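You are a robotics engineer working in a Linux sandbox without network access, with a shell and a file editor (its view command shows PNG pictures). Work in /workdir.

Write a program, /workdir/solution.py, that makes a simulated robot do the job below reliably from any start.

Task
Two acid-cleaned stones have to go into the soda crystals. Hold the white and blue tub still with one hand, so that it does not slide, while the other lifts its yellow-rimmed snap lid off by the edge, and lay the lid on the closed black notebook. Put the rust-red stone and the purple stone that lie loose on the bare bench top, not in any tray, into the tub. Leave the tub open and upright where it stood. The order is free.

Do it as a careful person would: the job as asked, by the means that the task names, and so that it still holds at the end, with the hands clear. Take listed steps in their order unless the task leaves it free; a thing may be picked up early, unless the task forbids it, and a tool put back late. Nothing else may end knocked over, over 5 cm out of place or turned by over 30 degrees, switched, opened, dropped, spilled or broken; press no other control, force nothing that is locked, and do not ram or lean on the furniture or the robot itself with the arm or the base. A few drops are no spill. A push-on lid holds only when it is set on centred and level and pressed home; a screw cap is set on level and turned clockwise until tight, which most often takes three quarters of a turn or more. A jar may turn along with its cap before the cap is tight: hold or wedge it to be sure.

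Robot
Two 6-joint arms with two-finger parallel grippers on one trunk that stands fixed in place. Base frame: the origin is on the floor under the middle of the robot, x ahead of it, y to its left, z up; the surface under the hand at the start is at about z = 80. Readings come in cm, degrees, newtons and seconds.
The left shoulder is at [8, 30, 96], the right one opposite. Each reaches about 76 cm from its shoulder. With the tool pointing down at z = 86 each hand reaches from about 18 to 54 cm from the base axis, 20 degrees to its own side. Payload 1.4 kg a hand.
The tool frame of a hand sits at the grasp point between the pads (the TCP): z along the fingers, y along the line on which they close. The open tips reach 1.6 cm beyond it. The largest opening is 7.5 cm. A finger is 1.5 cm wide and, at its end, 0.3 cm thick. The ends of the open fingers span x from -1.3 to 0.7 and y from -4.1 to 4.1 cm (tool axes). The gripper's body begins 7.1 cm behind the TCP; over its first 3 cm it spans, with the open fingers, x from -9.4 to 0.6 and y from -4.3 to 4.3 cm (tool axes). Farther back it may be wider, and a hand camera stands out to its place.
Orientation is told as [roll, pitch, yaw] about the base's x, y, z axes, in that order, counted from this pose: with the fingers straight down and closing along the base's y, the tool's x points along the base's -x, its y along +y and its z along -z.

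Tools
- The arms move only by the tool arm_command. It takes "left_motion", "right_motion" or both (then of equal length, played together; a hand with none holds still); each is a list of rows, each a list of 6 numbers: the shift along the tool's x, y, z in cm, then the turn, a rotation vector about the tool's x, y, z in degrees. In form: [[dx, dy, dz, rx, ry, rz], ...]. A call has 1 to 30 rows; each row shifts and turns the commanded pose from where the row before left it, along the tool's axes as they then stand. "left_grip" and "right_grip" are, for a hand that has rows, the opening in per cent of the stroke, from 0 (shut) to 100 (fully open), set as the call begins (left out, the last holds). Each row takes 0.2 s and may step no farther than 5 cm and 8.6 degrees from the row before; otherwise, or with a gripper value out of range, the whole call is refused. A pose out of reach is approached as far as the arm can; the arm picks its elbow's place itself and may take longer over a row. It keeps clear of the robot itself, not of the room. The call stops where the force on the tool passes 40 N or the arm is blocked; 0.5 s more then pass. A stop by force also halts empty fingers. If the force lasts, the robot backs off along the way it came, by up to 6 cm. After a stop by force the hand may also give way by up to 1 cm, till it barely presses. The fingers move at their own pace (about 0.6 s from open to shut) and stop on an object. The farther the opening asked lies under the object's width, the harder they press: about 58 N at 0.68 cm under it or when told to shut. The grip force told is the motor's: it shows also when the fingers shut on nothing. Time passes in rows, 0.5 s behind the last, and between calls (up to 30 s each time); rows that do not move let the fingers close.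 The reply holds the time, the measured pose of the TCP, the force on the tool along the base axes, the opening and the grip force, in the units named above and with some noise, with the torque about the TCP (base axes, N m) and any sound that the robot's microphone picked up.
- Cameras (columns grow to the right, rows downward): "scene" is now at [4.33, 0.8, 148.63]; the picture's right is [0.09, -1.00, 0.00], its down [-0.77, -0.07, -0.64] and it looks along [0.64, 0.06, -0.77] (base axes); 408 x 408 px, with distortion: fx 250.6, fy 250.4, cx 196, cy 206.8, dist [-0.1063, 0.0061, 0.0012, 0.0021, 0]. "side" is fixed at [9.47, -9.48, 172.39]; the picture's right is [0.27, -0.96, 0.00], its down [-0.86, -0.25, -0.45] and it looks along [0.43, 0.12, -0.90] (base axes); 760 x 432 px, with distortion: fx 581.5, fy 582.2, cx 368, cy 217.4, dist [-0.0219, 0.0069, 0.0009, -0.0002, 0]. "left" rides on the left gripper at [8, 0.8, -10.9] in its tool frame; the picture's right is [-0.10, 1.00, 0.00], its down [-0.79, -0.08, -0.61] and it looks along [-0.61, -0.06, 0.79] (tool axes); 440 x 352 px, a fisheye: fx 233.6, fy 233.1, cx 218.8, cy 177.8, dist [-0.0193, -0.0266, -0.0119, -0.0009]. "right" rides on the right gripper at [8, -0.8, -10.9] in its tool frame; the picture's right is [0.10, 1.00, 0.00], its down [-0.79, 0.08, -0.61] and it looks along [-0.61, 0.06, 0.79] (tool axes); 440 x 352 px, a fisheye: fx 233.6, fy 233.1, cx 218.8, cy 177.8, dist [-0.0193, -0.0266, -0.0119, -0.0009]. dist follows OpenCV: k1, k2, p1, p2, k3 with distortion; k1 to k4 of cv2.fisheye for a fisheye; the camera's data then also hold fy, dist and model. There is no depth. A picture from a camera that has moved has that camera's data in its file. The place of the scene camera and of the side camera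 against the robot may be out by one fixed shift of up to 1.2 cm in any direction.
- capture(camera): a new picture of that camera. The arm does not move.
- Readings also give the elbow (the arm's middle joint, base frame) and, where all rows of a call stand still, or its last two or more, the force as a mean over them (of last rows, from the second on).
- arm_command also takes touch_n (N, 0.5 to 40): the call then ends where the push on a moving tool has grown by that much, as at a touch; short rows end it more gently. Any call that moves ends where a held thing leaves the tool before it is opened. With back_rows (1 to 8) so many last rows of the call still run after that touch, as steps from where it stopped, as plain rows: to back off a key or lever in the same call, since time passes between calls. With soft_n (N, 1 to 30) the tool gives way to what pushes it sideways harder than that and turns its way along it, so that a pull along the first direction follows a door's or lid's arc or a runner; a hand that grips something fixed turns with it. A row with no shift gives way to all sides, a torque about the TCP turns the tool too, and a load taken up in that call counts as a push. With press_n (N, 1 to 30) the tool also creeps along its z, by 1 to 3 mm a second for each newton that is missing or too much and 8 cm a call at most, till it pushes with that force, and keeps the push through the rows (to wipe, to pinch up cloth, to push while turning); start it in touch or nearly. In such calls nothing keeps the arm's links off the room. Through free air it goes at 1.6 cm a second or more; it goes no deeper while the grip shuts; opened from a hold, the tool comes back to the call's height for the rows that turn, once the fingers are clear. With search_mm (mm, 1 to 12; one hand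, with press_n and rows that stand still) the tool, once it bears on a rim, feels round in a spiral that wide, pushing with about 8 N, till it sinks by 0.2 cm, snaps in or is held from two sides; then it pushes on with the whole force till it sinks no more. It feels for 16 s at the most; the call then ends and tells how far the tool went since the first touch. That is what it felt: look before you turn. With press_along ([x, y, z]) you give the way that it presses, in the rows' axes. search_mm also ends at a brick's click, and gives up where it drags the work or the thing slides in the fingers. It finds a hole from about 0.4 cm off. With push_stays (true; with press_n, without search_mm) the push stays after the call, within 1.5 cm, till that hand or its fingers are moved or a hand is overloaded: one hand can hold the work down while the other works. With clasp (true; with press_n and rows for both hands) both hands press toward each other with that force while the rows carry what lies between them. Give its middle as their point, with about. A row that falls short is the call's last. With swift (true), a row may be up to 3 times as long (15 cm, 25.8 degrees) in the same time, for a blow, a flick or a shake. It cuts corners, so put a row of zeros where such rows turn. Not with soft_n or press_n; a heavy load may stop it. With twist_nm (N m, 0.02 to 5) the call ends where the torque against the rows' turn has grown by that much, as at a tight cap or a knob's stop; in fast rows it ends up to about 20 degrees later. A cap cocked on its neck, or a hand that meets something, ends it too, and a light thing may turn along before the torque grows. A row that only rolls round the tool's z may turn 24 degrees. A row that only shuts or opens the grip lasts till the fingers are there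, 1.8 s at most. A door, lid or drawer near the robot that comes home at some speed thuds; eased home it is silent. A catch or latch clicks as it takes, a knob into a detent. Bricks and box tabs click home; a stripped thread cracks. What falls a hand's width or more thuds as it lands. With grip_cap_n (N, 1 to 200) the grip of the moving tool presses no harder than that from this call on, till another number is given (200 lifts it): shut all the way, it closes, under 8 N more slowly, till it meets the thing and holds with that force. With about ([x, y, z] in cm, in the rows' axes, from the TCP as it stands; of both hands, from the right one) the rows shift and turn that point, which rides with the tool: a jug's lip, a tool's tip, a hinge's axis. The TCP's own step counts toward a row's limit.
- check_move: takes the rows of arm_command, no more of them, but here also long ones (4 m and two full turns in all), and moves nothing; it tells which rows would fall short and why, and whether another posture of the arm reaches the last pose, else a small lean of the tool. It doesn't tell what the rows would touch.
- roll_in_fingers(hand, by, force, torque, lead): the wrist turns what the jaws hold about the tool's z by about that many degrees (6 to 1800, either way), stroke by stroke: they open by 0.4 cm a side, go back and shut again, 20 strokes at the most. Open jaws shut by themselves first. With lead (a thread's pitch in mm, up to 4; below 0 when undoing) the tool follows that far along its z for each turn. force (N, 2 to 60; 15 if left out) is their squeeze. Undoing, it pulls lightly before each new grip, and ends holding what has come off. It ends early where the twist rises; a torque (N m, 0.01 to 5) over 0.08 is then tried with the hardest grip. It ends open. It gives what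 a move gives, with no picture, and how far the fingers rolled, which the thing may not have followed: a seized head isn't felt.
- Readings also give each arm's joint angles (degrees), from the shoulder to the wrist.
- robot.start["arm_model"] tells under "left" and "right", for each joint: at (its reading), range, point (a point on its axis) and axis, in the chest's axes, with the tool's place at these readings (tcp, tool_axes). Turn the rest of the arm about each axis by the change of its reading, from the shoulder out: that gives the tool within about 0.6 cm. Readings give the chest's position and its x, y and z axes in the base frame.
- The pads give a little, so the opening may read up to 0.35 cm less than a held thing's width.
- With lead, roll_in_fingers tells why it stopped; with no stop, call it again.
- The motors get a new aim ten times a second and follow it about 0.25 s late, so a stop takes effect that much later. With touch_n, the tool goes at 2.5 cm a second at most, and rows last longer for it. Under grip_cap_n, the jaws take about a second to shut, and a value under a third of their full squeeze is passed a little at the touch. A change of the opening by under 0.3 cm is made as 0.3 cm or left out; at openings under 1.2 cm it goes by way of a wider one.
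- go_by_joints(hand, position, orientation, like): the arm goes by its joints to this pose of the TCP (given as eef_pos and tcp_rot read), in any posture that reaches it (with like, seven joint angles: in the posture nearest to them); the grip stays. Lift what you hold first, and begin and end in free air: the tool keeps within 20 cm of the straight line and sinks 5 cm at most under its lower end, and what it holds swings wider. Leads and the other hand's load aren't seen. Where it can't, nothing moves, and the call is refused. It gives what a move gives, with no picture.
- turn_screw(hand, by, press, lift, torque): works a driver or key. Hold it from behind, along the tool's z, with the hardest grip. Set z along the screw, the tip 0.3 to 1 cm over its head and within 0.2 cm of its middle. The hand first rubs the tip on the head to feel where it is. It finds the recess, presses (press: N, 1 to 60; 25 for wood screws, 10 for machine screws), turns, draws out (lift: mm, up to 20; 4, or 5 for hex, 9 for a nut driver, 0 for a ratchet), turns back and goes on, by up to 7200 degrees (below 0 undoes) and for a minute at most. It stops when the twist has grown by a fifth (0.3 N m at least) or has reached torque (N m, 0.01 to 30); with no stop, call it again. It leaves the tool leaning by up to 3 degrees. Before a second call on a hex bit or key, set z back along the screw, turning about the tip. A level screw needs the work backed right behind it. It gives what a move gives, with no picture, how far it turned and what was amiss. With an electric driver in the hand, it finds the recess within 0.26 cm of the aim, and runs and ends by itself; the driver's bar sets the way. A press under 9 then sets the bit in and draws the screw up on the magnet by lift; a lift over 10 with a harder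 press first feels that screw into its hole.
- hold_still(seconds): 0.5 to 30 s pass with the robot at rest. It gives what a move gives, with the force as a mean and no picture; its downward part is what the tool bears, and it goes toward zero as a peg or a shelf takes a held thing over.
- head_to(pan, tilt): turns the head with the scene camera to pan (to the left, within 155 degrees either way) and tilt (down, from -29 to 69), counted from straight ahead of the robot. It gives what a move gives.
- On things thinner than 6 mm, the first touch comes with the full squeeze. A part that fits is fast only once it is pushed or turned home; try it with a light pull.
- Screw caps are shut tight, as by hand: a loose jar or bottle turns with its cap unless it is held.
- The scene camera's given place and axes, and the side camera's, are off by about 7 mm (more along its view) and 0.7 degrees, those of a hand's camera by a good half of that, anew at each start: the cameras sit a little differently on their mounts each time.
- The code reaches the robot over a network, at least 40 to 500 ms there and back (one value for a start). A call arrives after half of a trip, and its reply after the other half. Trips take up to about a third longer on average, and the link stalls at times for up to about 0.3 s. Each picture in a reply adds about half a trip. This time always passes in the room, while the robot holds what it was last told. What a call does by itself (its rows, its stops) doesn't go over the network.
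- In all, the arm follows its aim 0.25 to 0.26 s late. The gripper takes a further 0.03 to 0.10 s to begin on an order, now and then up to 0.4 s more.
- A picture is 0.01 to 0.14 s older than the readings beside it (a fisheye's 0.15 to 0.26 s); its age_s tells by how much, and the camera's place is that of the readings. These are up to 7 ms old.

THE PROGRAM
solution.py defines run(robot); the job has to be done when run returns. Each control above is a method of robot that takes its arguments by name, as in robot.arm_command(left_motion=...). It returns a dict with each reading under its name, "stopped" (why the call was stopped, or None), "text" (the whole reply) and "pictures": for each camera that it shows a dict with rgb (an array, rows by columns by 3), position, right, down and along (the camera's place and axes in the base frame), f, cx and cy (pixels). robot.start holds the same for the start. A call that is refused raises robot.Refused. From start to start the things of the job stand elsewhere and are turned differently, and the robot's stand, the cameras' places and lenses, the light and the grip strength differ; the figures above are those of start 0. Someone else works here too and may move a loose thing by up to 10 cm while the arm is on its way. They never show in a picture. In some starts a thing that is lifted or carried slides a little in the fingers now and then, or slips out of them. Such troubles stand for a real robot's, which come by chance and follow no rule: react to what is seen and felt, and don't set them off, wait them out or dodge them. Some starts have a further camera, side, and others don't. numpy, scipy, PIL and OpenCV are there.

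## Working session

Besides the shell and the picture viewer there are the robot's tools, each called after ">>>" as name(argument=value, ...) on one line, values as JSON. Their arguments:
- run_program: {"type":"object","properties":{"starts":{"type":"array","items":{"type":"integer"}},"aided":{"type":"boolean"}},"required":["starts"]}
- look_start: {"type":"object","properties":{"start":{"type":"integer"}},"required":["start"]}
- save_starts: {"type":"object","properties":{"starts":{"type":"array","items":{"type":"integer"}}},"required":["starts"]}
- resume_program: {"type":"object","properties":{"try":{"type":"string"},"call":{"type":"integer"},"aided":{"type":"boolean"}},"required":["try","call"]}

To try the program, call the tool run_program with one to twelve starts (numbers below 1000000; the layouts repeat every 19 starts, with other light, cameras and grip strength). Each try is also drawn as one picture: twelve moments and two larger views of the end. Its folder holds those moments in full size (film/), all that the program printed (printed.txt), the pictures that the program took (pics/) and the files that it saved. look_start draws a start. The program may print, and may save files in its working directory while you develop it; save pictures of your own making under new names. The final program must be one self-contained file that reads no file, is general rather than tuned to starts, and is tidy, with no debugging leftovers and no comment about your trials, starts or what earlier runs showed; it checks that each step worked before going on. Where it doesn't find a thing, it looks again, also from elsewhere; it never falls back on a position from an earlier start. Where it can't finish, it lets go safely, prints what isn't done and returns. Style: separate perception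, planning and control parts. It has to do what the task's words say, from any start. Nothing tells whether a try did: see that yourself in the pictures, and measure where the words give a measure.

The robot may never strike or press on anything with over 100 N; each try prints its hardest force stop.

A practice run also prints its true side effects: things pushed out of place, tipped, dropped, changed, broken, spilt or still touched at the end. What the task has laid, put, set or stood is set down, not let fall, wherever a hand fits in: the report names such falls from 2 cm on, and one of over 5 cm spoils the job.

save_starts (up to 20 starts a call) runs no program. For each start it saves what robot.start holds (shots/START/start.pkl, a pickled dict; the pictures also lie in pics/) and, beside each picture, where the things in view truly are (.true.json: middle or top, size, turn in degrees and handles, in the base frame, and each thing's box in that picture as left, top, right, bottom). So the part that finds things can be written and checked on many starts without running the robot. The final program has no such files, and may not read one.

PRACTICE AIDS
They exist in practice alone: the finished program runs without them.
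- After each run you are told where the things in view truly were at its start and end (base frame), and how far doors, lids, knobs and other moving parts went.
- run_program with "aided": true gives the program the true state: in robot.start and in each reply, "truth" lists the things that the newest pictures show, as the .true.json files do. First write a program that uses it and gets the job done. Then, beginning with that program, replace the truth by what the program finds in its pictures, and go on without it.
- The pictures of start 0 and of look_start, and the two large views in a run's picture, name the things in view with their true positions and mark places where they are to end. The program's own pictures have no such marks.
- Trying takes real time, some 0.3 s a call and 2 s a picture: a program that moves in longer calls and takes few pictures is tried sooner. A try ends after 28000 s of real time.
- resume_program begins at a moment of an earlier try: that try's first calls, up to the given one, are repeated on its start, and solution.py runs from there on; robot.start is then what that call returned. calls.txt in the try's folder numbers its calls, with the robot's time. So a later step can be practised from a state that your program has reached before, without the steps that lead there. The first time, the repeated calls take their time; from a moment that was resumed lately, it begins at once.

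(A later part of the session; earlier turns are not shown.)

View /workdir/runs/071_start255/film.png

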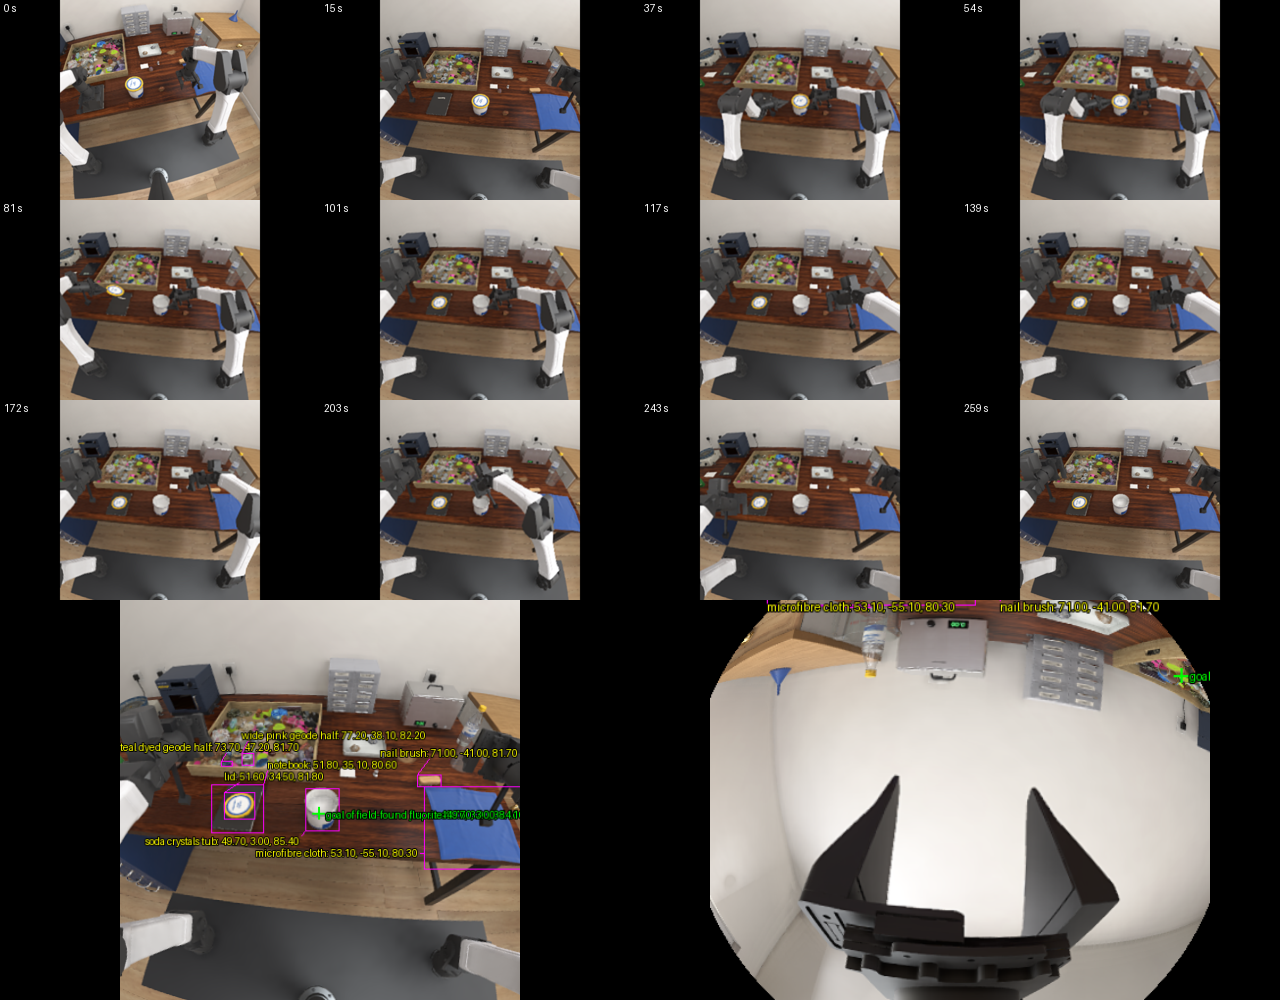

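>>> run_program(starts=[260,261,262,263,264,265,266,267,268,269,270,271])

```text
start 260: the program ran to its end; ended at 247 s after 180 calls; force stops 0; side effects: none; picture: runs/072_start260/film.png
truly, at the start (base frame, cm): soda crystals tub middle [46.9, -0.1, 85.4], turned -171.0 degrees; field-found jasper middle [58.6, -0.6, 81.4], turned 86.0 degrees; field-found fluorite middle [67.3, -2.0, 81.4], turned -122.0 degrees; notebook middle [52.0, 35.0, 80.6], turned -90.0 degrees; microfibre cloth middle [53.1, -55.1, 80.3], its own corners [[36.5, -38.1, 80.3], [36.3, -70.5, 80.4], [68.6, -71.3, 80.3], [68.8, -39.0, 80.5]], 100% lying open; lid middle [46.9, -0.1, 90.6], turned -171.0 degrees; green stilbite note middle [71.2, 28.4, 80.8], its own corners [[69.0, 31.4, 80.8], [68.9, 25.6, 80.8], [74.1, 26.7, 80.8], [73.8, 30.5, 80.8]], 100% lying open; peach stilbite on basalt middle [71.8, 28.2, 82.0], turned -90.0 degrees; red agate geode middle [71.5, 35.5, 81.9], turned -90.0 degrees; nail brush middle [71.0, -41.0, 81.7], turned -80.0 degrees; green bismuth note middle [72.4, 22.0, 80.8], its own corners [[70.1, 24.3, 80.9], [69.6, 20.1, 80.8], [74.8, 19.3, 80.8], [74.6, 24.8, 80.8]], 100% lying open; narrow geode half middle [72.6, 38.2, 81.7], turned -90.0 degrees; bismuth crystal middle [72.2, 20.6, 81.6], turned -90.0 degrees; dark blue dyed geode half middle [71.1, 44.9, 81.7], turned -90.0 degrees; big amethyst cluster middle [71.2, 12.7, 82.9], turned -90.0 degrees; steel pin magnet middle [74.0, -19.0, 81.3], turned -90.0 degrees
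truly, at the end (base frame, cm): soda crystals tub middle [46.0, -1.3, 85.4], turned -173.0 degrees; field-found jasper middle [43.0, -1.8, 83.3], turned 102.0 degrees; field-found fluorite middle [46.2, -1.3, 82.7], turned -115.0 degrees; lid middle [51.4, 34.5, 81.8], turned -149.0 degrees; notebook middle [52.0, 35.0, 80.6], turned -90.0 degrees; microfibre cloth middle [53.1, -55.1, 80.3], its own corners [[36.5, -38.1, 80.3], [36.3, -70.5, 80.4], [68.6, -71.3, 80.3], [68.8, -39.0, 80.5]], 100% lying open; nail brush middle [71.0, -41.0, 81.7], turned -80.0 degrees; red agate geode middle [71.5, 35.5, 81.9], turned -90.0 degrees; dark blue dyed geode half middle [71.1, 44.9, 81.7], turned -90.0 degrees; narrow geode half middle [72.6, 38.2, 81.7], turned -90.0 degrees; peach stilbite on basalt middle [71.8, 28.2, 82.0], turned -90.0 degrees; green stilbite note middle [71.2, 28.4, 80.8], its own corners [[69.0, 31.4, 80.8], [68.9, 25.6, 80.8], [74.1, 26.7, 80.8], [73.8, 30.5, 80.8]], 100% lying open; pink geodes note middle [72.5, 45.3, 80.8], its own corners [[69.6, 47.6, 80.8], [70.4, 42.7, 80.8], [74.7, 42.7, 80.8], [75.5, 47.6, 80.8]], 100% lying open; teal dyed geode half middle [73.7, 47.2, 81.7], turned -90.0 degrees; small grey geode half middle [75.4, 41.9, 81.6], turned -90.0 degrees
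Done.

start 261: the program ran to its end; ended at 239 s after 187 calls; force stops 0; side effects: none; picture: runs/072_start261/film.png
truly, at the start (base frame, cm): soda crystals tub middle [43.0, 12.3, 85.4], turned -30.0 degrees; field-found jasper middle [56.7, -13.6, 81.4], turned -64.0 degrees; field-found fluorite middle [55.1, -1.2, 81.4], turned 47.0 degrees; notebook middle [52.0, 35.0, 80.6], turned -90.0 degrees; lid middle [43.0, 12.3, 90.6], turned -30.0 degrees; microfibre cloth middle [53.1, -55.1, 80.3], its own corners [[36.5, -38.1, 80.3], [36.3, -70.5, 80.4], [68.6, -71.3, 80.3], [68.8, -39.0, 80.5]], 100% lying open; green stilbite note middle [71.2, 28.4, 80.8], its own corners [[69.0, 31.4, 80.8], [68.9, 25.6, 80.8], [74.1, 26.7, 80.8], [73.8, 30.5, 80.8]], 100% lying open; peach stilbite on basalt middle [71.8, 28.2, 82.0], turned -90.0 degrees; small bismuth bar middle [70.3, 19.9, 81.2], turned -90.0 degrees; red agate geode middle [71.5, 35.5, 81.9], turned -90.0 degrees; nail brush middle [71.0, -41.0, 81.7], turned -80.0 degrees; green bismuth note middle [72.4, 22.0, 80.8], its own corners [[70.1, 24.3, 80.9], [69.6, 20.1, 80.8], [74.8, 19.3, 80.8], [74.6, 24.8, 80.8]], 100% lying open; narrow geode half middle [72.6, 38.2, 81.7], turned -90.0 degrees; bismuth crystal middle [72.2, 20.6, 81.6], turned -90.0 degrees; dark blue dyed geode half middle [71.1, 44.9, 81.7], turned -90.0 degrees; big amethyst cluster middle [71.2, 12.7, 82.9], turned -90.0 degrees
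truly, at the end (base frame, cm): soda crystals tub middle [43.6, 11.9, 85.4], turned -30.0 degrees; field-found jasper middle [43.3, 13.0, 82.8], turned -29.0 degrees; field-found fluorite middle [45.4, 9.2, 82.8], turned 7.0 degrees; lid middle [52.2, 34.7, 81.8], turned -22.0 degrees; notebook middle [52.0, 35.0, 80.6], turned -90.0 degrees; red agate geode middle [71.5, 35.5, 81.9], turned -90.0 degrees; dark blue dyed geode half middle [71.1, 44.9, 81.7], turned -90.0 degrees; narrow geode half middle [72.6, 38.2, 81.7], turned -90.0 degrees; peach stilbite on basalt middle [71.8, 28.2, 82.0], turned -90.0 degrees; microfibre cloth middle [53.1, -55.1, 80.3], its own corners [[36.5, -38.1, 80.3], [36.3, -70.5, 80.4], [68.6, -71.3, 80.3], [68.8, -39.0, 80.5]], 100% lying open; green stilbite note middle [71.2, 28.4, 80.8], its own corners [[69.0, 31.4, 80.8], [68.9, 25.6, 80.8], [74.1, 26.7, 80.8], [73.8, 30.5, 80.8]], 100% lying open; nail brush middle [71.0, -41.0, 81.7], turned -80.0 degrees; pink geodes note middle [72.5, 45.3, 80.8], its own corners [[69.6, 47.6, 80.8], [70.4, 42.7, 80.8], [74.7, 42.7, 80.8], [75.5, 47.6, 80.8]], 100% lying open; teal dyed geode half middle [73.7, 47.2, 81.7], turned -90.0 degrees; small bismuth bar middle [70.3, 19.9, 81.2], turned -90.0 degrees; small grey geode half middle [75.4, 41.9, 81.6], turned -90.0 degrees
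Done.

start 262: the program ran to its end; ended at 300 s after 211 calls; force stops 0; side effects: none; picture: runs/072_start262/film.png
truly, at the start (base frame, cm): soda crystals tub middle [55.7, 6.6, 85.4], turned -178.0 degrees; field-found jasper middle [58.2, -5.6, 81.4], turned 172.0 degrees; field-found fluorite middle [62.9, -13.7, 81.4], turned -168.0 degrees; notebook middle [52.0, 30.0, 80.6], turned -90.0 degrees; lid middle [55.7, 6.6, 90.6], turned -178.0 degrees; red agate geode middle [71.5, 30.5, 81.9], turned -90.0 degrees; green stilbite note middle [71.2, 23.4, 80.8], its own corners [[69.0, 26.4, 80.8], [68.9, 20.6, 80.8], [74.1, 21.7, 80.8], [73.8, 25.5, 80.8]], 100% lying open; dark blue dyed geode half middle [71.1, 39.9, 81.7], turned -90.0 degrees; peach stilbite on basalt middle [71.8, 23.2, 82.0], turned -90.0 degrees; microfibre cloth middle [53.1, -60.1, 80.3], its own corners [[36.5, -43.1, 80.3], [36.3, -75.5, 80.4], [68.6, -76.3, 80.3], [68.8, -44.0, 80.5]], 100% lying open; narrow geode half middle [72.6, 33.2, 81.7], turned -90.0 degrees; pink geodes note middle [72.5, 40.3, 80.8], its own corners [[69.6, 42.6, 80.8], [70.4, 37.7, 80.8], [74.7, 37.7, 80.8], [75.5, 42.6, 80.8]], 100% lying open; nail brush middle [71.0, -46.0, 81.7], turned -80.0 degrees; steel pin magnet middle [74.0, -24.0, 81.3], turned -90.0 degrees; green bismuth note middle [72.4, 17.0, 80.8], its own corners [[70.1, 19.3, 80.9], [69.6, 15.1, 80.8], [74.8, 14.3, 80.8], [74.6, 19.8, 80.8]], 100% lying open; bismuth crystal middle [72.2, 15.6, 81.6], turned -90.0 degrees
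truly, at the end (base frame, cm): soda crystals tub middle [56.1, 5.9, 85.4], turned -177.0 degrees; field-found jasper middle [57.9, 5.1, 82.5], turned 132.0 degrees; field-found fluorite middle [59.3, 4.9, 84.7], turned -124.0 degrees; lid middle [52.0, 29.3, 81.8], turned -152.0 degrees; notebook middle [51.9, 30.1, 80.6], turned -90.0 degrees; nail brush middle [71.0, -46.0, 81.7], turned -80.0 degrees; dark blue dyed geode half middle [71.1, 39.9, 81.7], turned -90.0 degrees; microfibre cloth middle [53.1, -60.1, 80.3], its own corners [[36.5, -43.1, 80.3], [36.3, -75.5, 80.4], [68.6, -76.3, 80.3], [68.8, -44.0, 80.5]], 100% lying open; red agate geode middle [71.5, 30.5, 81.9], turned -90.0 degrees; narrow geode half middle [72.6, 33.2, 81.7], turned -90.0 degrees; round desert rose middle [70.5, 51.0, 82.7], turned -90.0 degrees; pink geodes note middle [72.5, 40.3, 80.8], its own corners [[69.6, 42.6, 80.8], [70.4, 37.7, 80.8], [74.7, 37.7, 80.8], [75.5, 42.6, 80.8]], 100% lying open; teal dyed geode half middle [73.7, 42.2, 81.7], turned -90.0 degrees; peach stilbite on basalt middle [71.8, 23.2, 82.0], turned -90.0 degrees; small grey geode half middle [75.4, 36.9, 81.6], turned -90.0 degrees; green stilbite note middle [71.2, 23.4, 80.8], its own corners [[69.0, 26.4, 80.8], [68.9, 20.6, 80.8], [74.1, 21.7, 80.8], [73.8, 25.5, 80.8]], 100% lying open
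Done.

start 263: the program ran to its end; ended at 298 s after 214 calls; force stops 0; side effects: none; picture: runs/072_start263/film.png
truly, at the start (base frame, cm): soda crystals tub middle [43.9, 0.2, 85.4], turned 39.0 degrees; field-found jasper middle [48.9, -12.2, 81.4], turned -157.0 degrees; field-found fluorite middle [62.3, -3.4, 81.4], turned 168.0 degrees; notebook middle [47.0, 30.0, 80.6], turned -90.0 degrees; red agate geode middle [66.5, 30.5, 81.9], turned -90.0 degrees; narrow geode half middle [67.6, 33.2, 81.7], turned -90.0 degrees; peach stilbite on basalt middle [66.8, 23.2, 82.0], turned -90.0 degrees; pink geodes note middle [67.5, 40.3, 80.8], its own corners [[64.6, 42.6, 80.8], [65.4, 37.7, 80.8], [69.7, 37.7, 80.8], [70.5, 42.6, 80.8]], 100% lying open; lid middle [43.9, 0.2, 90.6], turned 39.0 degrees; small bismuth bar middle [65.3, 14.9, 81.2], turned -90.0 degrees; steel pin magnet middle [69.0, -24.0, 81.3], turned -90.0 degrees; nail brush middle [66.0, -46.0, 81.7], turned -80.0 degrees; green bismuth note middle [67.4, 17.0, 80.8], its own corners [[65.1, 19.3, 80.9], [64.6, 15.1, 80.8], [69.8, 14.3, 80.8], [69.6, 19.8, 80.8]], 100% lying open; small grey geode half middle [70.4, 36.9, 81.6], turned -90.0 degrees; bismuth crystal middle [67.2, 15.6, 81.6], turned -90.0 degrees; microfibre cloth middle [48.1, -60.1, 80.3], its own corners [[31.5, -43.1, 80.3], [31.3, -75.5, 80.4], [63.6, -76.3, 80.3], [63.8, -44.0, 80.5]], 100% lying open
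truly, at the end (base frame, cm): soda crystals tub middle [44.4, 0.1, 85.4], turned 43.0 degrees; field-found jasper middle [46.0, 1.4, 82.6], turned -165.0 degrees; field-found fluorite middle [46.8, 1.7, 85.2], turned -169.0 degrees; lid middle [46.9, 29.4, 81.8], turned 72.0 degrees; notebook middle [46.9, 30.0, 80.6], turned -90.0 degrees; nail brush middle [66.0, -46.0, 81.7], turned -80.0 degrees; red agate geode middle [66.5, 30.5, 81.9], turned -90.0 degrees; narrow geode half middle [67.6, 33.2, 81.7], turned -90.0 degrees; steel pin magnet middle [69.0, -24.0, 81.3], turned -90.0 degrees; teal dyed geode half middle [68.7, 42.2, 81.7], turned -90.0 degrees; pink geodes note middle [67.5, 40.3, 80.8], its own corners [[64.6, 42.6, 80.8], [65.4, 37.7, 80.8], [69.7, 37.7, 80.8], [70.5, 42.6, 80.8]], 100% lying open; round desert rose middle [65.5, 51.0, 82.7], turned -90.0 degrees; microfibre cloth middle [48.1, -60.1, 80.3], its own corners [[31.5, -43.1, 80.3], [31.3, -75.5, 80.4], [63.6, -76.3, 80.3], [63.8, -44.0, 80.5]], 100% lying open; small grey geode half middle [70.4, 36.9, 81.6], turned -90.0 degrees; peach stilbite on basalt middle [66.8, 23.2, 82.0], turned -90.0 degrees; gypsum fan middle [68.3, 49.5, 82.3], turned -90.0 degrees
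Looking again, as the left arm stopped in row 5 (left hand): the held thing left the tool; the commanded pose is now the measured one.
Done.

start 264: the program ran to its end; ended at 251 s after 173 calls; force stops 0; side effects: none; picture: runs/072_start264/film.png
truly, at the start (base frame, cm): soda crystals tub middle [42.3, 13.0, 85.4], turned 176.0 degrees; field-found jasper middle [46.5, -10.2, 81.4], turned -144.0 degrees; field-found fluorite middle [64.1, -12.4, 81.4], turned 164.0 degrees; notebook middle [52.0, 35.0, 80.6], turned -90.0 degrees; lid middle [42.3, 13.0, 90.6], turned 176.0 degrees; microfibre cloth middle [53.1, -55.1, 80.3], its own corners [[36.5, -38.1, 80.3], [36.3, -70.5, 80.4], [68.6, -71.3, 80.3], [68.8, -39.0, 80.5]], 100% lying open; green stilbite note middle [71.2, 28.4, 80.8], its own corners [[69.0, 31.4, 80.8], [68.9, 25.6, 80.8], [74.1, 26.7, 80.8], [73.8, 30.5, 80.8]], 100% lying open; small bismuth bar middle [70.3, 19.9, 81.2], turned -90.0 degrees; nail brush middle [71.0, -41.0, 81.7], turned -80.0 degrees; green bismuth note middle [72.4, 22.0, 80.8], its own corners [[70.1, 24.3, 80.9], [69.6, 20.1, 80.8], [74.8, 19.3, 80.8], [74.6, 24.8, 80.8]], 100% lying open; bismuth crystal middle [72.2, 20.6, 81.6], turned -90.0 degrees; big amethyst cluster middle [71.2, 12.7, 82.9], turned -90.0 degrees; steel pin magnet middle [74.0, -19.0, 81.3], turned -90.0 degrees; blue agate slice middle [76.4, 31.5, 81.1], turned -90.0 degrees; alabaster slab middle [75.9, 22.0, 81.4], turned -90.0 degrees; wide pink geode half middle [77.2, 38.1, 82.2], turned -90.0 degrees
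truly, at the end (base frame, cm): soda crystals tub middle [42.8, 12.5, 85.4], turned 173.0 degrees; field-found jasper middle [43.7, 11.9, 82.9], turned -137.0 degrees; field-found fluorite middle [43.0, 15.4, 82.9], turned -166.0 degrees; lid middle [51.8, 34.8, 81.8], turned -155.0 degrees; notebook middle [51.9, 35.1, 80.6], turned -90.0 degrees; microfibre cloth middle [53.1, -55.1, 80.3], its own corners [[36.5, -38.1, 80.3], [36.3, -70.5, 80.4], [68.6, -71.3, 80.3], [68.8, -39.0, 80.5]], 100% lying open; green stilbite note middle [71.2, 28.4, 80.8], its own corners [[69.0, 31.4, 80.8], [68.9, 25.6, 80.8], [74.1, 26.7, 80.8], [73.8, 30.5, 80.8]], 100% lying open; nail brush middle [71.0, -41.0, 81.7], turned -80.0 degrees; teal dyed geode half middle [73.7, 47.2, 81.7], turned -90.0 degrees; small bismuth bar middle [70.3, 19.9, 81.2], turned -90.0 degrees; small grey geode half middle [75.4, 41.9, 81.6], turned -90.0 degrees; wide pink geode half middle [77.2, 38.1, 82.2], turned -90.0 degrees; green bismuth note middle [72.4, 22.0, 80.8], its own corners [[70.1, 24.3, 80.9], [69.6, 20.1, 80.8], [74.8, 19.3, 80.8], [74.6, 24.8, 80.8]], 100% lying open; bismuth crystal middle [72.2, 20.6, 81.6], turned -90.0 degrees; blue agate slice middle [76.4, 31.5, 81.1], turned -90.0 degrees
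Done.

start 265: the program ran to its end; ended at 266 s after 202 calls; force stops 0; side effects: none; picture: runs/072_start265/film.png
truly, at the start (base frame, cm): soda crystals tub middle [56.3, 14.1, 85.4], turned 68.0 degrees; field-found jasper middle [54.2, 0.4, 81.4], turned 60.0 degrees; field-found fluorite middle [62.7, -3.9, 81.4], turned -20.0 degrees; notebook middle [52.0, 40.0, 80.6], turned -90.0 degrees; lid middle [56.3, 14.1, 90.6], turned 68.0 degrees; microfibre cloth middle [53.1, -50.1, 80.3], its own corners [[36.5, -33.1, 80.3], [36.3, -65.5, 80.4], [68.6, -66.3, 80.3], [68.8, -34.0, 80.5]], 100% lying open; small bismuth bar middle [70.3, 24.9, 81.2], turned -90.0 degrees; green stilbite note middle [71.2, 33.4, 80.8], its own corners [[69.0, 36.4, 80.8], [68.9, 30.6, 80.8], [74.1, 31.7, 80.8], [73.8, 35.5, 80.8]], 100% lying open; nail brush middle [71.0, -36.0, 81.7], turned -80.0 degrees; peach stilbite on basalt middle [71.8, 33.2, 82.0], turned -90.0 degrees; green bismuth note middle [72.4, 27.0, 80.8], its own corners [[70.1, 29.3, 80.9], [69.6, 25.1, 80.8], [74.8, 24.3, 80.8], [74.6, 29.8, 80.8]], 100% lying open; bismuth crystal middle [72.2, 25.6, 81.6], turned -90.0 degrees; red agate geode middle [71.5, 40.5, 81.9], turned -90.0 degrees; big amethyst cluster middle [71.2, 17.7, 82.9], turned -90.0 degrees; narrow geode half middle [72.6, 43.2, 81.7], turned -90.0 degrees; alabaster slab middle [75.9, 27.0, 81.4], turned -90.0 degrees
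truly, at the end (base frame, cm): soda crystals tub middle [56.6, 13.7, 85.4], turned 67.0 degrees; field-found jasper middle [57.3, 13.8, 82.8], turned 41.0 degrees; field-found fluorite middle [58.5, 11.2, 83.3], turned 11.0 degrees; lid middle [52.4, 39.6, 81.8], turned 3.0 degrees; notebook middle [52.0, 40.2, 80.6], turned -89.0 degrees; microfibre cloth middle [53.1, -50.1, 80.3], its own corners [[36.5, -33.1, 80.3], [36.3, -65.5, 80.4], [68.6, -66.3, 80.3], [68.8, -34.0, 80.5]], 100% lying open; nail brush middle [71.0, -36.0, 81.7], turned -80.0 degrees; red agate geode middle [71.5, 40.5, 81.9], turned -90.0 degrees; peach stilbite on basalt middle [71.8, 33.2, 82.0], turned -90.0 degrees; green stilbite note middle [71.2, 33.4, 80.8], its own corners [[69.0, 36.4, 80.8], [68.9, 30.6, 80.8], [74.1, 31.7, 80.8], [73.8, 35.5, 80.8]], 100% lying open; narrow geode half middle [72.6, 43.2, 81.7], turned -90.0 degrees; small bismuth bar middle [70.3, 24.9, 81.2], turned -90.0 degrees; dark blue dyed geode half middle [71.1, 49.9, 81.7], turned -90.0 degrees; bismuth crystal middle [72.2, 25.6, 81.6], turned -90.0 degrees; green bismuth note middle [72.4, 27.0, 80.8], its own corners [[70.1, 29.3, 80.9], [69.6, 25.1, 80.8], [74.8, 24.3, 80.8], [74.6, 29.8, 80.8]], 100% lying open; big amethyst cluster middle [71.2, 17.7, 82.9], turned -90.0 degrees
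Looking again, as the left arm stopped in row 9 (left hand): the held thing left the tool; the commanded pose is now the measured one.
Done.

start 266: the program ran to its end; ended at 276 s after 212 calls; force stops 0; side effects: none; picture: runs/072_start266/film.png
truly, at the start (base frame, cm): soda crystals tub middle [44.2, 16.5, 85.4], turned 25.0 degrees; field-found jasper middle [51.2, 4.4, 81.4], turned -169.0 degrees; field-found fluorite middle [54.9, -4.7, 81.4], turned 132.0 degrees; lid middle [44.2, 16.5, 90.6], turned 25.0 degrees; notebook middle [47.0, 40.0, 80.6], turned -90.0 degrees; microfibre cloth middle [48.1, -50.1, 80.3], its own corners [[31.5, -33.1, 80.3], [31.3, -65.5, 80.4], [63.6, -66.3, 80.3], [63.8, -34.0, 80.5]], 100% lying open; nail brush middle [66.0, -36.0, 81.7], turned -80.0 degrees; green stilbite note middle [66.2, 33.4, 80.8], its own corners [[64.0, 36.4, 80.8], [63.9, 30.6, 80.8], [69.1, 31.7, 80.8], [68.8, 35.5, 80.8]], 100% lying open; peach stilbite on basalt middle [66.8, 33.2, 82.0], turned -90.0 degrees; green bismuth note middle [67.4, 27.0, 80.8], its own corners [[65.1, 29.3, 80.9], [64.6, 25.1, 80.8], [69.8, 24.3, 80.8], [69.6, 29.8, 80.8]], 100% lying open; bismuth crystal middle [67.2, 25.6, 81.6], turned -90.0 degrees; red agate geode middle [66.5, 40.5, 81.9], turned -90.0 degrees; big amethyst cluster middle [66.2, 17.7, 82.9], turned -90.0 degrees; narrow geode half middle [67.6, 43.2, 81.7], turned -90.0 degrees; alabaster slab middle [70.9, 27.0, 81.4], turned -90.0 degrees; long dark amethyst middle [70.5, 20.9, 82.4], turned -90.0 degrees
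truly, at the end (base frame, cm): soda crystals tub middle [44.5, 15.4, 85.4], turned 20.0 degrees; field-found jasper middle [45.9, 15.2, 82.8], turned 136.0 degrees; field-found fluorite middle [42.6, 15.0, 83.2], turned -116.0 degrees; lid middle [46.7, 39.3, 81.8], turned 52.0 degrees; notebook middle [47.0, 40.0, 80.6], turned -90.0 degrees; microfibre cloth middle [48.1, -50.1, 80.3], its own corners [[31.5, -33.1, 80.3], [31.3, -65.5, 80.4], [63.6, -66.3, 80.3], [63.8, -34.0, 80.5]], 100% lying open; nail brush middle [66.0, -36.0, 81.7], turned -80.0 degrees; peach stilbite on basalt middle [66.8, 33.2, 82.0], turned -90.0 degrees; red agate geode middle [66.5, 40.5, 81.9], turned -90.0 degrees; green stilbite note middle [66.2, 33.4, 80.8], its own corners [[64.0, 36.4, 80.8], [63.9, 30.6, 80.8], [69.1, 31.7, 80.8], [68.8, 35.5, 80.8]], 100% lying open; narrow geode half middle [67.6, 43.2, 81.7], turned -90.0 degrees; dark blue dyed geode half middle [66.1, 49.9, 81.7], turned -90.0 degrees; bismuth crystal middle [67.2, 25.6, 81.6], turned -90.0 degrees; green bismuth note middle [67.4, 27.0, 80.8], its own corners [[65.1, 29.3, 80.9], [64.6, 25.1, 80.8], [69.8, 24.3, 80.8], [69.6, 29.8, 80.8]], 100% lying open; wide pink geode half middle [72.2, 43.1, 82.2], turned -90.0 degrees; blue agate slice middle [71.4, 36.5, 81.1], turned -90.0 degrees
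Done.

start 267: the program ran to its end; ended at 310 s after 220 calls; force stops 0; side effects: none; picture: runs/072_start267/film.png
truly, at the start (base frame, cm): soda crystals tub middle [63.1, 11.7, 85.4], turned 165.0 degrees; field-found jasper middle [53.4, -0.3, 81.4], turned -44.0 degrees; field-found fluorite middle [66.5, -15.5, 81.4], turned -166.0 degrees; notebook middle [57.0, 40.0, 80.6], turned -90.0 degrees; microfibre cloth middle [58.1, -50.1, 80.3], its own corners [[41.5, -33.1, 80.3], [41.3, -65.5, 80.4], [73.6, -66.3, 80.3], [73.8, -34.0, 80.5]], 100% lying open; lid middle [63.1, 11.7, 90.6], turned 165.0 degrees; small bismuth bar middle [75.3, 24.9, 81.2], turned -90.0 degrees; nail brush middle [76.0, -36.0, 81.7], turned -80.0 degrees; green stilbite note middle [76.2, 33.4, 80.8], its own corners [[74.0, 36.4, 80.8], [73.9, 30.6, 80.8], [79.1, 31.7, 80.8], [78.8, 35.5, 80.8]], 100% lying open; peach stilbite on basalt middle [76.8, 33.2, 82.0], turned -90.0 degrees; green bismuth note middle [77.4, 27.0, 80.8], its own corners [[75.1, 29.3, 80.9], [74.6, 25.1, 80.8], [79.8, 24.3, 80.8], [79.6, 29.8, 80.8]], 100% lying open; bismuth crystal middle [77.2, 25.6, 81.6], turned -90.0 degrees; red agate geode middle [76.5, 40.5, 81.9], turned -90.0 degrees; big amethyst cluster middle [76.2, 17.7, 82.9], turned -90.0 degrees; narrow geode half middle [77.6, 43.2, 81.7], turned -90.0 degrees; dark blue dyed geode half middle [76.1, 49.9, 81.7], turned -90.0 degrees
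truly, at the end (base frame, cm): soda crystals tub middle [63.6, 11.2, 85.4], turned 165.0 degrees; field-found jasper middle [65.2, 10.8, 82.6], turned -32.0 degrees; field-found fluorite middle [64.7, 8.1, 83.4], turned -133.0 degrees; lid middle [57.5, 39.2, 81.8], turned -138.0 degrees; notebook middle [56.7, 40.1, 80.6], turned -90.0 degrees; microfibre cloth middle [58.1, -50.1, 80.3], its own corners [[41.5, -33.1, 80.3], [41.3, -65.5, 80.4], [73.6, -66.3, 80.3], [73.8, -34.0, 80.5]], 100% lying open; red agate geode middle [76.5, 40.5, 81.9], turned -90.0 degrees; peach stilbite on basalt middle [76.8, 33.2, 82.0], turned -90.0 degrees; green stilbite note middle [76.2, 33.4, 80.8], its own corners [[74.0, 36.4, 80.8], [73.9, 30.6, 80.8], [79.1, 31.7, 80.8], [78.8, 35.5, 80.8]], 100% lying open; nail brush middle [76.0, -36.0, 81.7], turned -80.0 degrees; small bismuth bar middle [75.3, 24.9, 81.2], turned -90.0 degrees; narrow geode half middle [77.6, 43.2, 81.7], turned -90.0 degrees; dark blue dyed geode half middle [76.1, 49.9, 81.7], turned -90.0 degrees
Done.

start 268: the program ran to its end; ended at 279 s after 184 calls; force stops 0; side effects: none; picture: runs/072_start268/film.png
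truly, at the start (base frame, cm): soda crystals tub middle [42.9, -0.4, 85.4], turned 160.0 degrees; field-found jasper middle [56.8, -21.0, 81.4], turned -24.0 degrees; field-found fluorite middle [57.6, 2.6, 81.4], turned 76.0 degrees; notebook middle [47.0, 30.0, 80.6], turned -90.0 degrees; red agate geode middle [66.5, 30.5, 81.9], turned -90.0 degrees; green stilbite note middle [66.2, 23.4, 80.8], its own corners [[64.0, 26.4, 80.8], [63.9, 20.6, 80.8], [69.1, 21.7, 80.8], [68.8, 25.5, 80.8]], 100% lying open; peach stilbite on basalt middle [66.8, 23.2, 82.0], turned -90.0 degrees; dark blue dyed geode half middle [66.1, 39.9, 81.7], turned -90.0 degrees; narrow geode half middle [67.6, 33.2, 81.7], turned -90.0 degrees; lid middle [42.9, -0.4, 90.6], turned 160.0 degrees; small bismuth bar middle [65.3, 14.9, 81.2], turned -90.0 degrees; pink geodes note middle [67.5, 40.3, 80.8], its own corners [[64.6, 42.6, 80.8], [65.4, 37.7, 80.8], [69.7, 37.7, 80.8], [70.5, 42.6, 80.8]], 100% lying open; steel pin magnet middle [69.0, -24.0, 81.3], turned -90.0 degrees; nail brush middle [66.0, -46.0, 81.7], turned -80.0 degrees; green bismuth note middle [67.4, 17.0, 80.8], its own corners [[65.1, 19.3, 80.9], [64.6, 15.1, 80.8], [69.8, 14.3, 80.8], [69.6, 19.8, 80.8]], 100% lying open; bismuth crystal middle [67.2, 15.6, 81.6], turned -90.0 degrees
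truly, at the end (base frame, cm): soda crystals tub middle [43.0, -0.2, 85.4], turned 162.0 degrees; field-found jasper middle [42.9, 0.3, 82.8], turned 17.0 degrees; field-found fluorite middle [41.2, -2.5, 83.2], turned 45.0 degrees; lid middle [45.9, 28.9, 81.8], turned 176.0 degrees; notebook middle [47.0, 30.0, 80.6], turned -90.0 degrees; dark blue dyed geode half middle [66.1, 39.9, 81.7], turned -90.0 degrees; red agate geode middle [66.5, 30.5, 81.9], turned -90.0 degrees; narrow geode half middle [67.6, 33.2, 81.7], turned -90.0 degrees; teal dyed geode half middle [68.7, 42.2, 81.7], turned -90.0 degrees; nail brush middle [66.0, -46.0, 81.7], turned -80.0 degrees; pink geodes note middle [67.5, 40.3, 80.8], its own corners [[64.6, 42.6, 80.8], [65.4, 37.7, 80.8], [69.7, 37.7, 80.8], [70.5, 42.6, 80.8]], 100% lying open; round desert rose middle [65.5, 51.0, 82.7], turned -90.0 degrees; small grey geode half middle [70.4, 36.9, 81.6], turned -90.0 degrees; peach stilbite on basalt middle [66.8, 23.2, 82.0], turned -90.0 degrees; gypsum fan middle [68.3, 49.5, 82.3], turned -90.0 degrees; wide pink geode half middle [72.2, 33.1, 82.2], turned -90.0 degrees
Done.

start 269: the program ran to its end; ended at 400 s after 226 calls; force stops 0; side effects: none; picture: runs/072_start269/film.png
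truly, at the start (base frame, cm): soda crystals tub middle [43.7, 14.2, 85.4], turned 67.0 degrees; field-found jasper middle [49.1, -1.0, 81.4], turned 33.0 degrees; field-found fluorite middle [67.0, -2.7, 81.4], turned 14.0 degrees; notebook middle [52.0, 35.0, 80.6], turned -90.0 degrees; lid middle [43.7, 14.2, 90.6], turned 67.0 degrees; microfibre cloth middle [53.1, -55.1, 80.3], its own corners [[36.5, -38.1, 80.3], [36.3, -70.5, 80.4], [68.6, -71.3, 80.3], [68.8, -39.0, 80.5]], 100% lying open; green stilbite note middle [71.2, 28.4, 80.8], its own corners [[69.0, 31.4, 80.8], [68.9, 25.6, 80.8], [74.1, 26.7, 80.8], [73.8, 30.5, 80.8]], 100% lying open; peach stilbite on basalt middle [71.8, 28.2, 82.0], turned -90.0 degrees; small bismuth bar middle [70.3, 19.9, 81.2], turned -90.0 degrees; red agate geode middle [71.5, 35.5, 81.9], turned -90.0 degrees; nail brush middle [71.0, -41.0, 81.7], turned -80.0 degrees; green bismuth note middle [72.4, 22.0, 80.8], its own corners [[70.1, 24.3, 80.9], [69.6, 20.1, 80.8], [74.8, 19.3, 80.8], [74.6, 24.8, 80.8]], 100% lying open; bismuth crystal middle [72.2, 20.6, 81.6], turned -90.0 degrees; narrow geode half middle [72.6, 38.2, 81.7], turned -90.0 degrees; dark blue dyed geode half middle [71.1, 44.9, 81.7], turned -90.0 degrees; big amethyst cluster middle [71.2, 12.7, 82.9], turned -90.0 degrees
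truly, at the end (base frame, cm): soda crystals tub middle [43.7, 13.6, 85.4], turned 63.0 degrees; field-found jasper middle [44.5, 13.5, 82.8], turned 36.0 degrees; field-found fluorite middle [44.0, 16.7, 82.9], turned 23.0 degrees; lid middle [51.9, 34.6, 81.8], turned 89.0 degrees; notebook middle [52.0, 35.0, 80.6], turned -90.0 degrees; microfibre cloth middle [53.1, -55.1, 80.3], its own corners [[36.5, -38.1, 80.3], [36.3, -70.5, 80.4], [68.6, -71.3, 80.3], [68.8, -39.0, 80.5]], 100% lying open; red agate geode middle [71.5, 35.5, 81.9], turned -90.0 degrees; dark blue dyed geode half middle [71.1, 44.9, 81.7], turned -90.0 degrees; narrow geode half middle [72.6, 38.2, 81.7], turned -90.0 degrees; nail brush middle [71.0, -41.0, 81.7], turned -80.0 degrees; peach stilbite on basalt middle [71.8, 28.2, 82.0], turned -90.0 degrees; green stilbite note middle [71.2, 28.4, 80.8], its own corners [[69.0, 31.4, 80.8], [68.9, 25.6, 80.8], [74.1, 26.7, 80.8], [73.8, 30.5, 80.8]], 100% lying open; pink geodes note middle [72.5, 45.3, 80.8], its own corners [[69.6, 47.6, 80.8], [70.4, 42.7, 80.8], [74.7, 42.7, 80.8], [75.5, 47.6, 80.8]], 100% lying open; teal dyed geode half middle [73.7, 47.2, 81.7], turned -90.0 degrees; small bismuth bar middle [70.3, 19.9, 81.2], turned -90.0 degrees; small grey geode half middle [75.4, 41.9, 81.6], turned -90.0 degrees
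Looking again, as the right hand has lost the purple stone.
Looking again, as the right hand has lost the purple stone.
Done.

start 270: the program ran to its end; ended at 288 s after 216 calls; force stops 0; side effects: none; picture: runs/072_start270/film.png
truly, at the start (base frame, cm): soda crystals tub middle [53.0, 16.8, 85.4], turned -8.0 degrees; field-found jasper middle [43.3, -9.4, 81.4], turned 131.0 degrees; field-found fluorite middle [64.4, -7.5, 81.4], turned -88.0 degrees; notebook middle [47.0, 35.0, 80.6], turned -90.0 degrees; lid middle [53.0, 16.8, 90.6], turned -8.0 degrees; microfibre cloth middle [48.1, -55.1, 80.3], its own corners [[31.5, -38.1, 80.3], [31.3, -70.5, 80.4], [63.6, -71.3, 80.3], [63.8, -39.0, 80.5]], 100% lying open; green stilbite note middle [66.2, 28.4, 80.8], its own corners [[64.0, 31.4, 80.8], [63.9, 25.6, 80.8], [69.1, 26.7, 80.8], [68.8, 30.5, 80.8]], 100% lying open; peach stilbite on basalt middle [66.8, 28.2, 82.0], turned -90.0 degrees; red agate geode middle [66.5, 35.5, 81.9], turned -90.0 degrees; nail brush middle [66.0, -41.0, 81.7], turned -80.0 degrees; green bismuth note middle [67.4, 22.0, 80.8], its own corners [[65.1, 24.3, 80.9], [64.6, 20.1, 80.8], [69.8, 19.3, 80.8], [69.6, 24.8, 80.8]], 100% lying open; narrow geode half middle [67.6, 38.2, 81.7], turned -90.0 degrees; bismuth crystal middle [67.2, 20.6, 81.6], turned -90.0 degrees; dark blue dyed geode half middle [66.1, 44.9, 81.7], turned -90.0 degrees; steel pin magnet middle [69.0, -19.0, 81.3], turned -90.0 degrees; big amethyst cluster middle [66.2, 12.7, 82.9], turned -90.0 degrees
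truly, at the end (base frame, cm): soda crystals tub middle [53.1, 16.4, 85.4], turned -10.0 degrees; field-found jasper middle [54.0, 15.9, 82.8], turned 165.0 degrees; field-found fluorite middle [53.4, 18.8, 83.1], turned -1.0 degrees; lid middle [46.8, 34.7, 81.8], turned 19.0 degrees; notebook middle [46.9, 35.1, 80.6], turned -90.0 degrees; nail brush middle [66.0, -41.0, 81.7], turned -80.0 degrees; microfibre cloth middle [48.1, -55.1, 80.3], its own corners [[31.5, -38.1, 80.3], [31.3, -70.5, 80.4], [63.6, -71.3, 80.3], [63.8, -39.0, 80.5]], 100% lying open; red agate geode middle [66.5, 35.5, 81.9], turned -90.0 degrees; narrow geode half middle [67.6, 38.2, 81.7], turned -90.0 degrees; dark blue dyed geode half middle [66.1, 44.9, 81.7], turned -90.0 degrees; peach stilbite on basalt middle [66.8, 28.2, 82.0], turned -90.0 degrees; green stilbite note middle [66.2, 28.4, 80.8], its own corners [[64.0, 31.4, 80.8], [63.9, 25.6, 80.8], [69.1, 26.7, 80.8], [68.8, 30.5, 80.8]], 100% lying open; pink geodes note middle [67.5, 45.3, 80.8], its own corners [[64.6, 47.6, 80.8], [65.4, 42.7, 80.8], [69.7, 42.7, 80.8], [70.5, 47.6, 80.8]], 100% lying open; teal dyed geode half middle [68.7, 47.2, 81.7], turned -90.0 degrees; small grey geode half middle [70.4, 41.9, 81.6], turned -90.0 degrees; wide pink geode half middle [72.2, 38.1, 82.2], turned -90.0 degrees
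Done.

start 271: the program ran to its end; ended at 267 s after 175 calls; force stops 0; side effects: none; picture: runs/072_start271/film.png
truly, at the start (base frame, cm): soda crystals tub middle [50.1, 11.1, 85.4], turned 61.0 degrees; field-found jasper middle [56.7, -3.5, 81.4], turned 47.0 degrees; field-found fluorite middle [64.0, -15.4, 81.4], turned 74.0 degrees; notebook middle [52.0, 35.0, 80.6], turned -90.0 degrees; lid middle [50.1, 11.1, 90.6], turned 61.0 degrees; microfibre cloth middle [53.1, -55.1, 80.3], its own corners [[36.5, -38.1, 80.3], [36.3, -70.5, 80.4], [68.6, -71.3, 80.3], [68.8, -39.0, 80.5]], 100% lying open; green stilbite note middle [71.2, 28.4, 80.8], its own corners [[69.0, 31.4, 80.8], [68.9, 25.6, 80.8], [74.1, 26.7, 80.8], [73.8, 30.5, 80.8]], 100% lying open; peach stilbite on basalt middle [71.8, 28.2, 82.0], turned -90.0 degrees; red agate geode middle [71.5, 35.5, 81.9], turned -90.0 degrees; nail brush middle [71.0, -41.0, 81.7], turned -80.0 degrees; green bismuth note middle [72.4, 22.0, 80.8], its own corners [[70.1, 24.3, 80.9], [69.6, 20.1, 80.8], [74.8, 19.3, 80.8], [74.6, 24.8, 80.8]], 100% lying open; narrow geode half middle [72.6, 38.2, 81.7], turned -90.0 degrees; bismuth crystal middle [72.2, 20.6, 81.6], turned -90.0 degrees; dark blue dyed geode half middle [71.1, 44.9, 81.7], turned -90.0 degrees; big amethyst cluster middle [71.2, 12.7, 82.9], turned -90.0 degrees; steel pin magnet middle [74.0, -19.0, 81.3], turned -90.0 degrees
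truly, at the end (base frame, cm): soda crystals tub middle [50.6, 10.7, 85.4], turned 59.0 degrees; field-found jasper middle [52.1, 9.7, 83.0], turned 25.0 degrees; field-found fluorite middle [51.2, 13.9, 82.5], turned -40.0 degrees; lid middle [51.8, 34.6, 81.8], turned 80.0 degrees; notebook middle [51.9, 35.1, 80.6], turned -90.0 degrees; microfibre cloth middle [53.1, -55.1, 80.3], its own corners [[36.5, -38.1, 80.3], [36.3, -70.5, 80.4], [68.6, -71.3, 80.3], [68.8, -39.0, 80.5]], 100% lying open; nail brush middle [71.0, -41.0, 81.7], turned -80.0 degrees; red agate geode middle [71.5, 35.5, 81.9], turned -90.0 degrees; dark blue dyed geode half middle [71.1, 44.9, 81.7], turned -90.0 degrees; narrow geode half middle [72.6, 38.2, 81.7], turned -90.0 degrees; peach stilbite on basalt middle [71.8, 28.2, 82.0], turned -90.0 degrees; green stilbite note middle [71.2, 28.4, 80.8], its own corners [[69.0, 31.4, 80.8], [68.9, 25.6, 80.8], [74.1, 26.7, 80.8], [73.8, 30.5, 80.8]], 100% lying open; pink geodes note middle [72.5, 45.3, 80.8], its own corners [[69.6, 47.6, 80.8], [70.4, 42.7, 80.8], [74.7, 42.7, 80.8], [75.5, 47.6, 80.8]], 100% lying open; teal dyed geode half middle [73.7, 47.2, 81.7], turned -90.0 degrees; small grey geode half middle [75.4, 41.9, 81.6], turned -90.0 degrees; wide pink geode half middle [77.2, 38.1, 82.2], turned -90.0 degrees
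Done.
```

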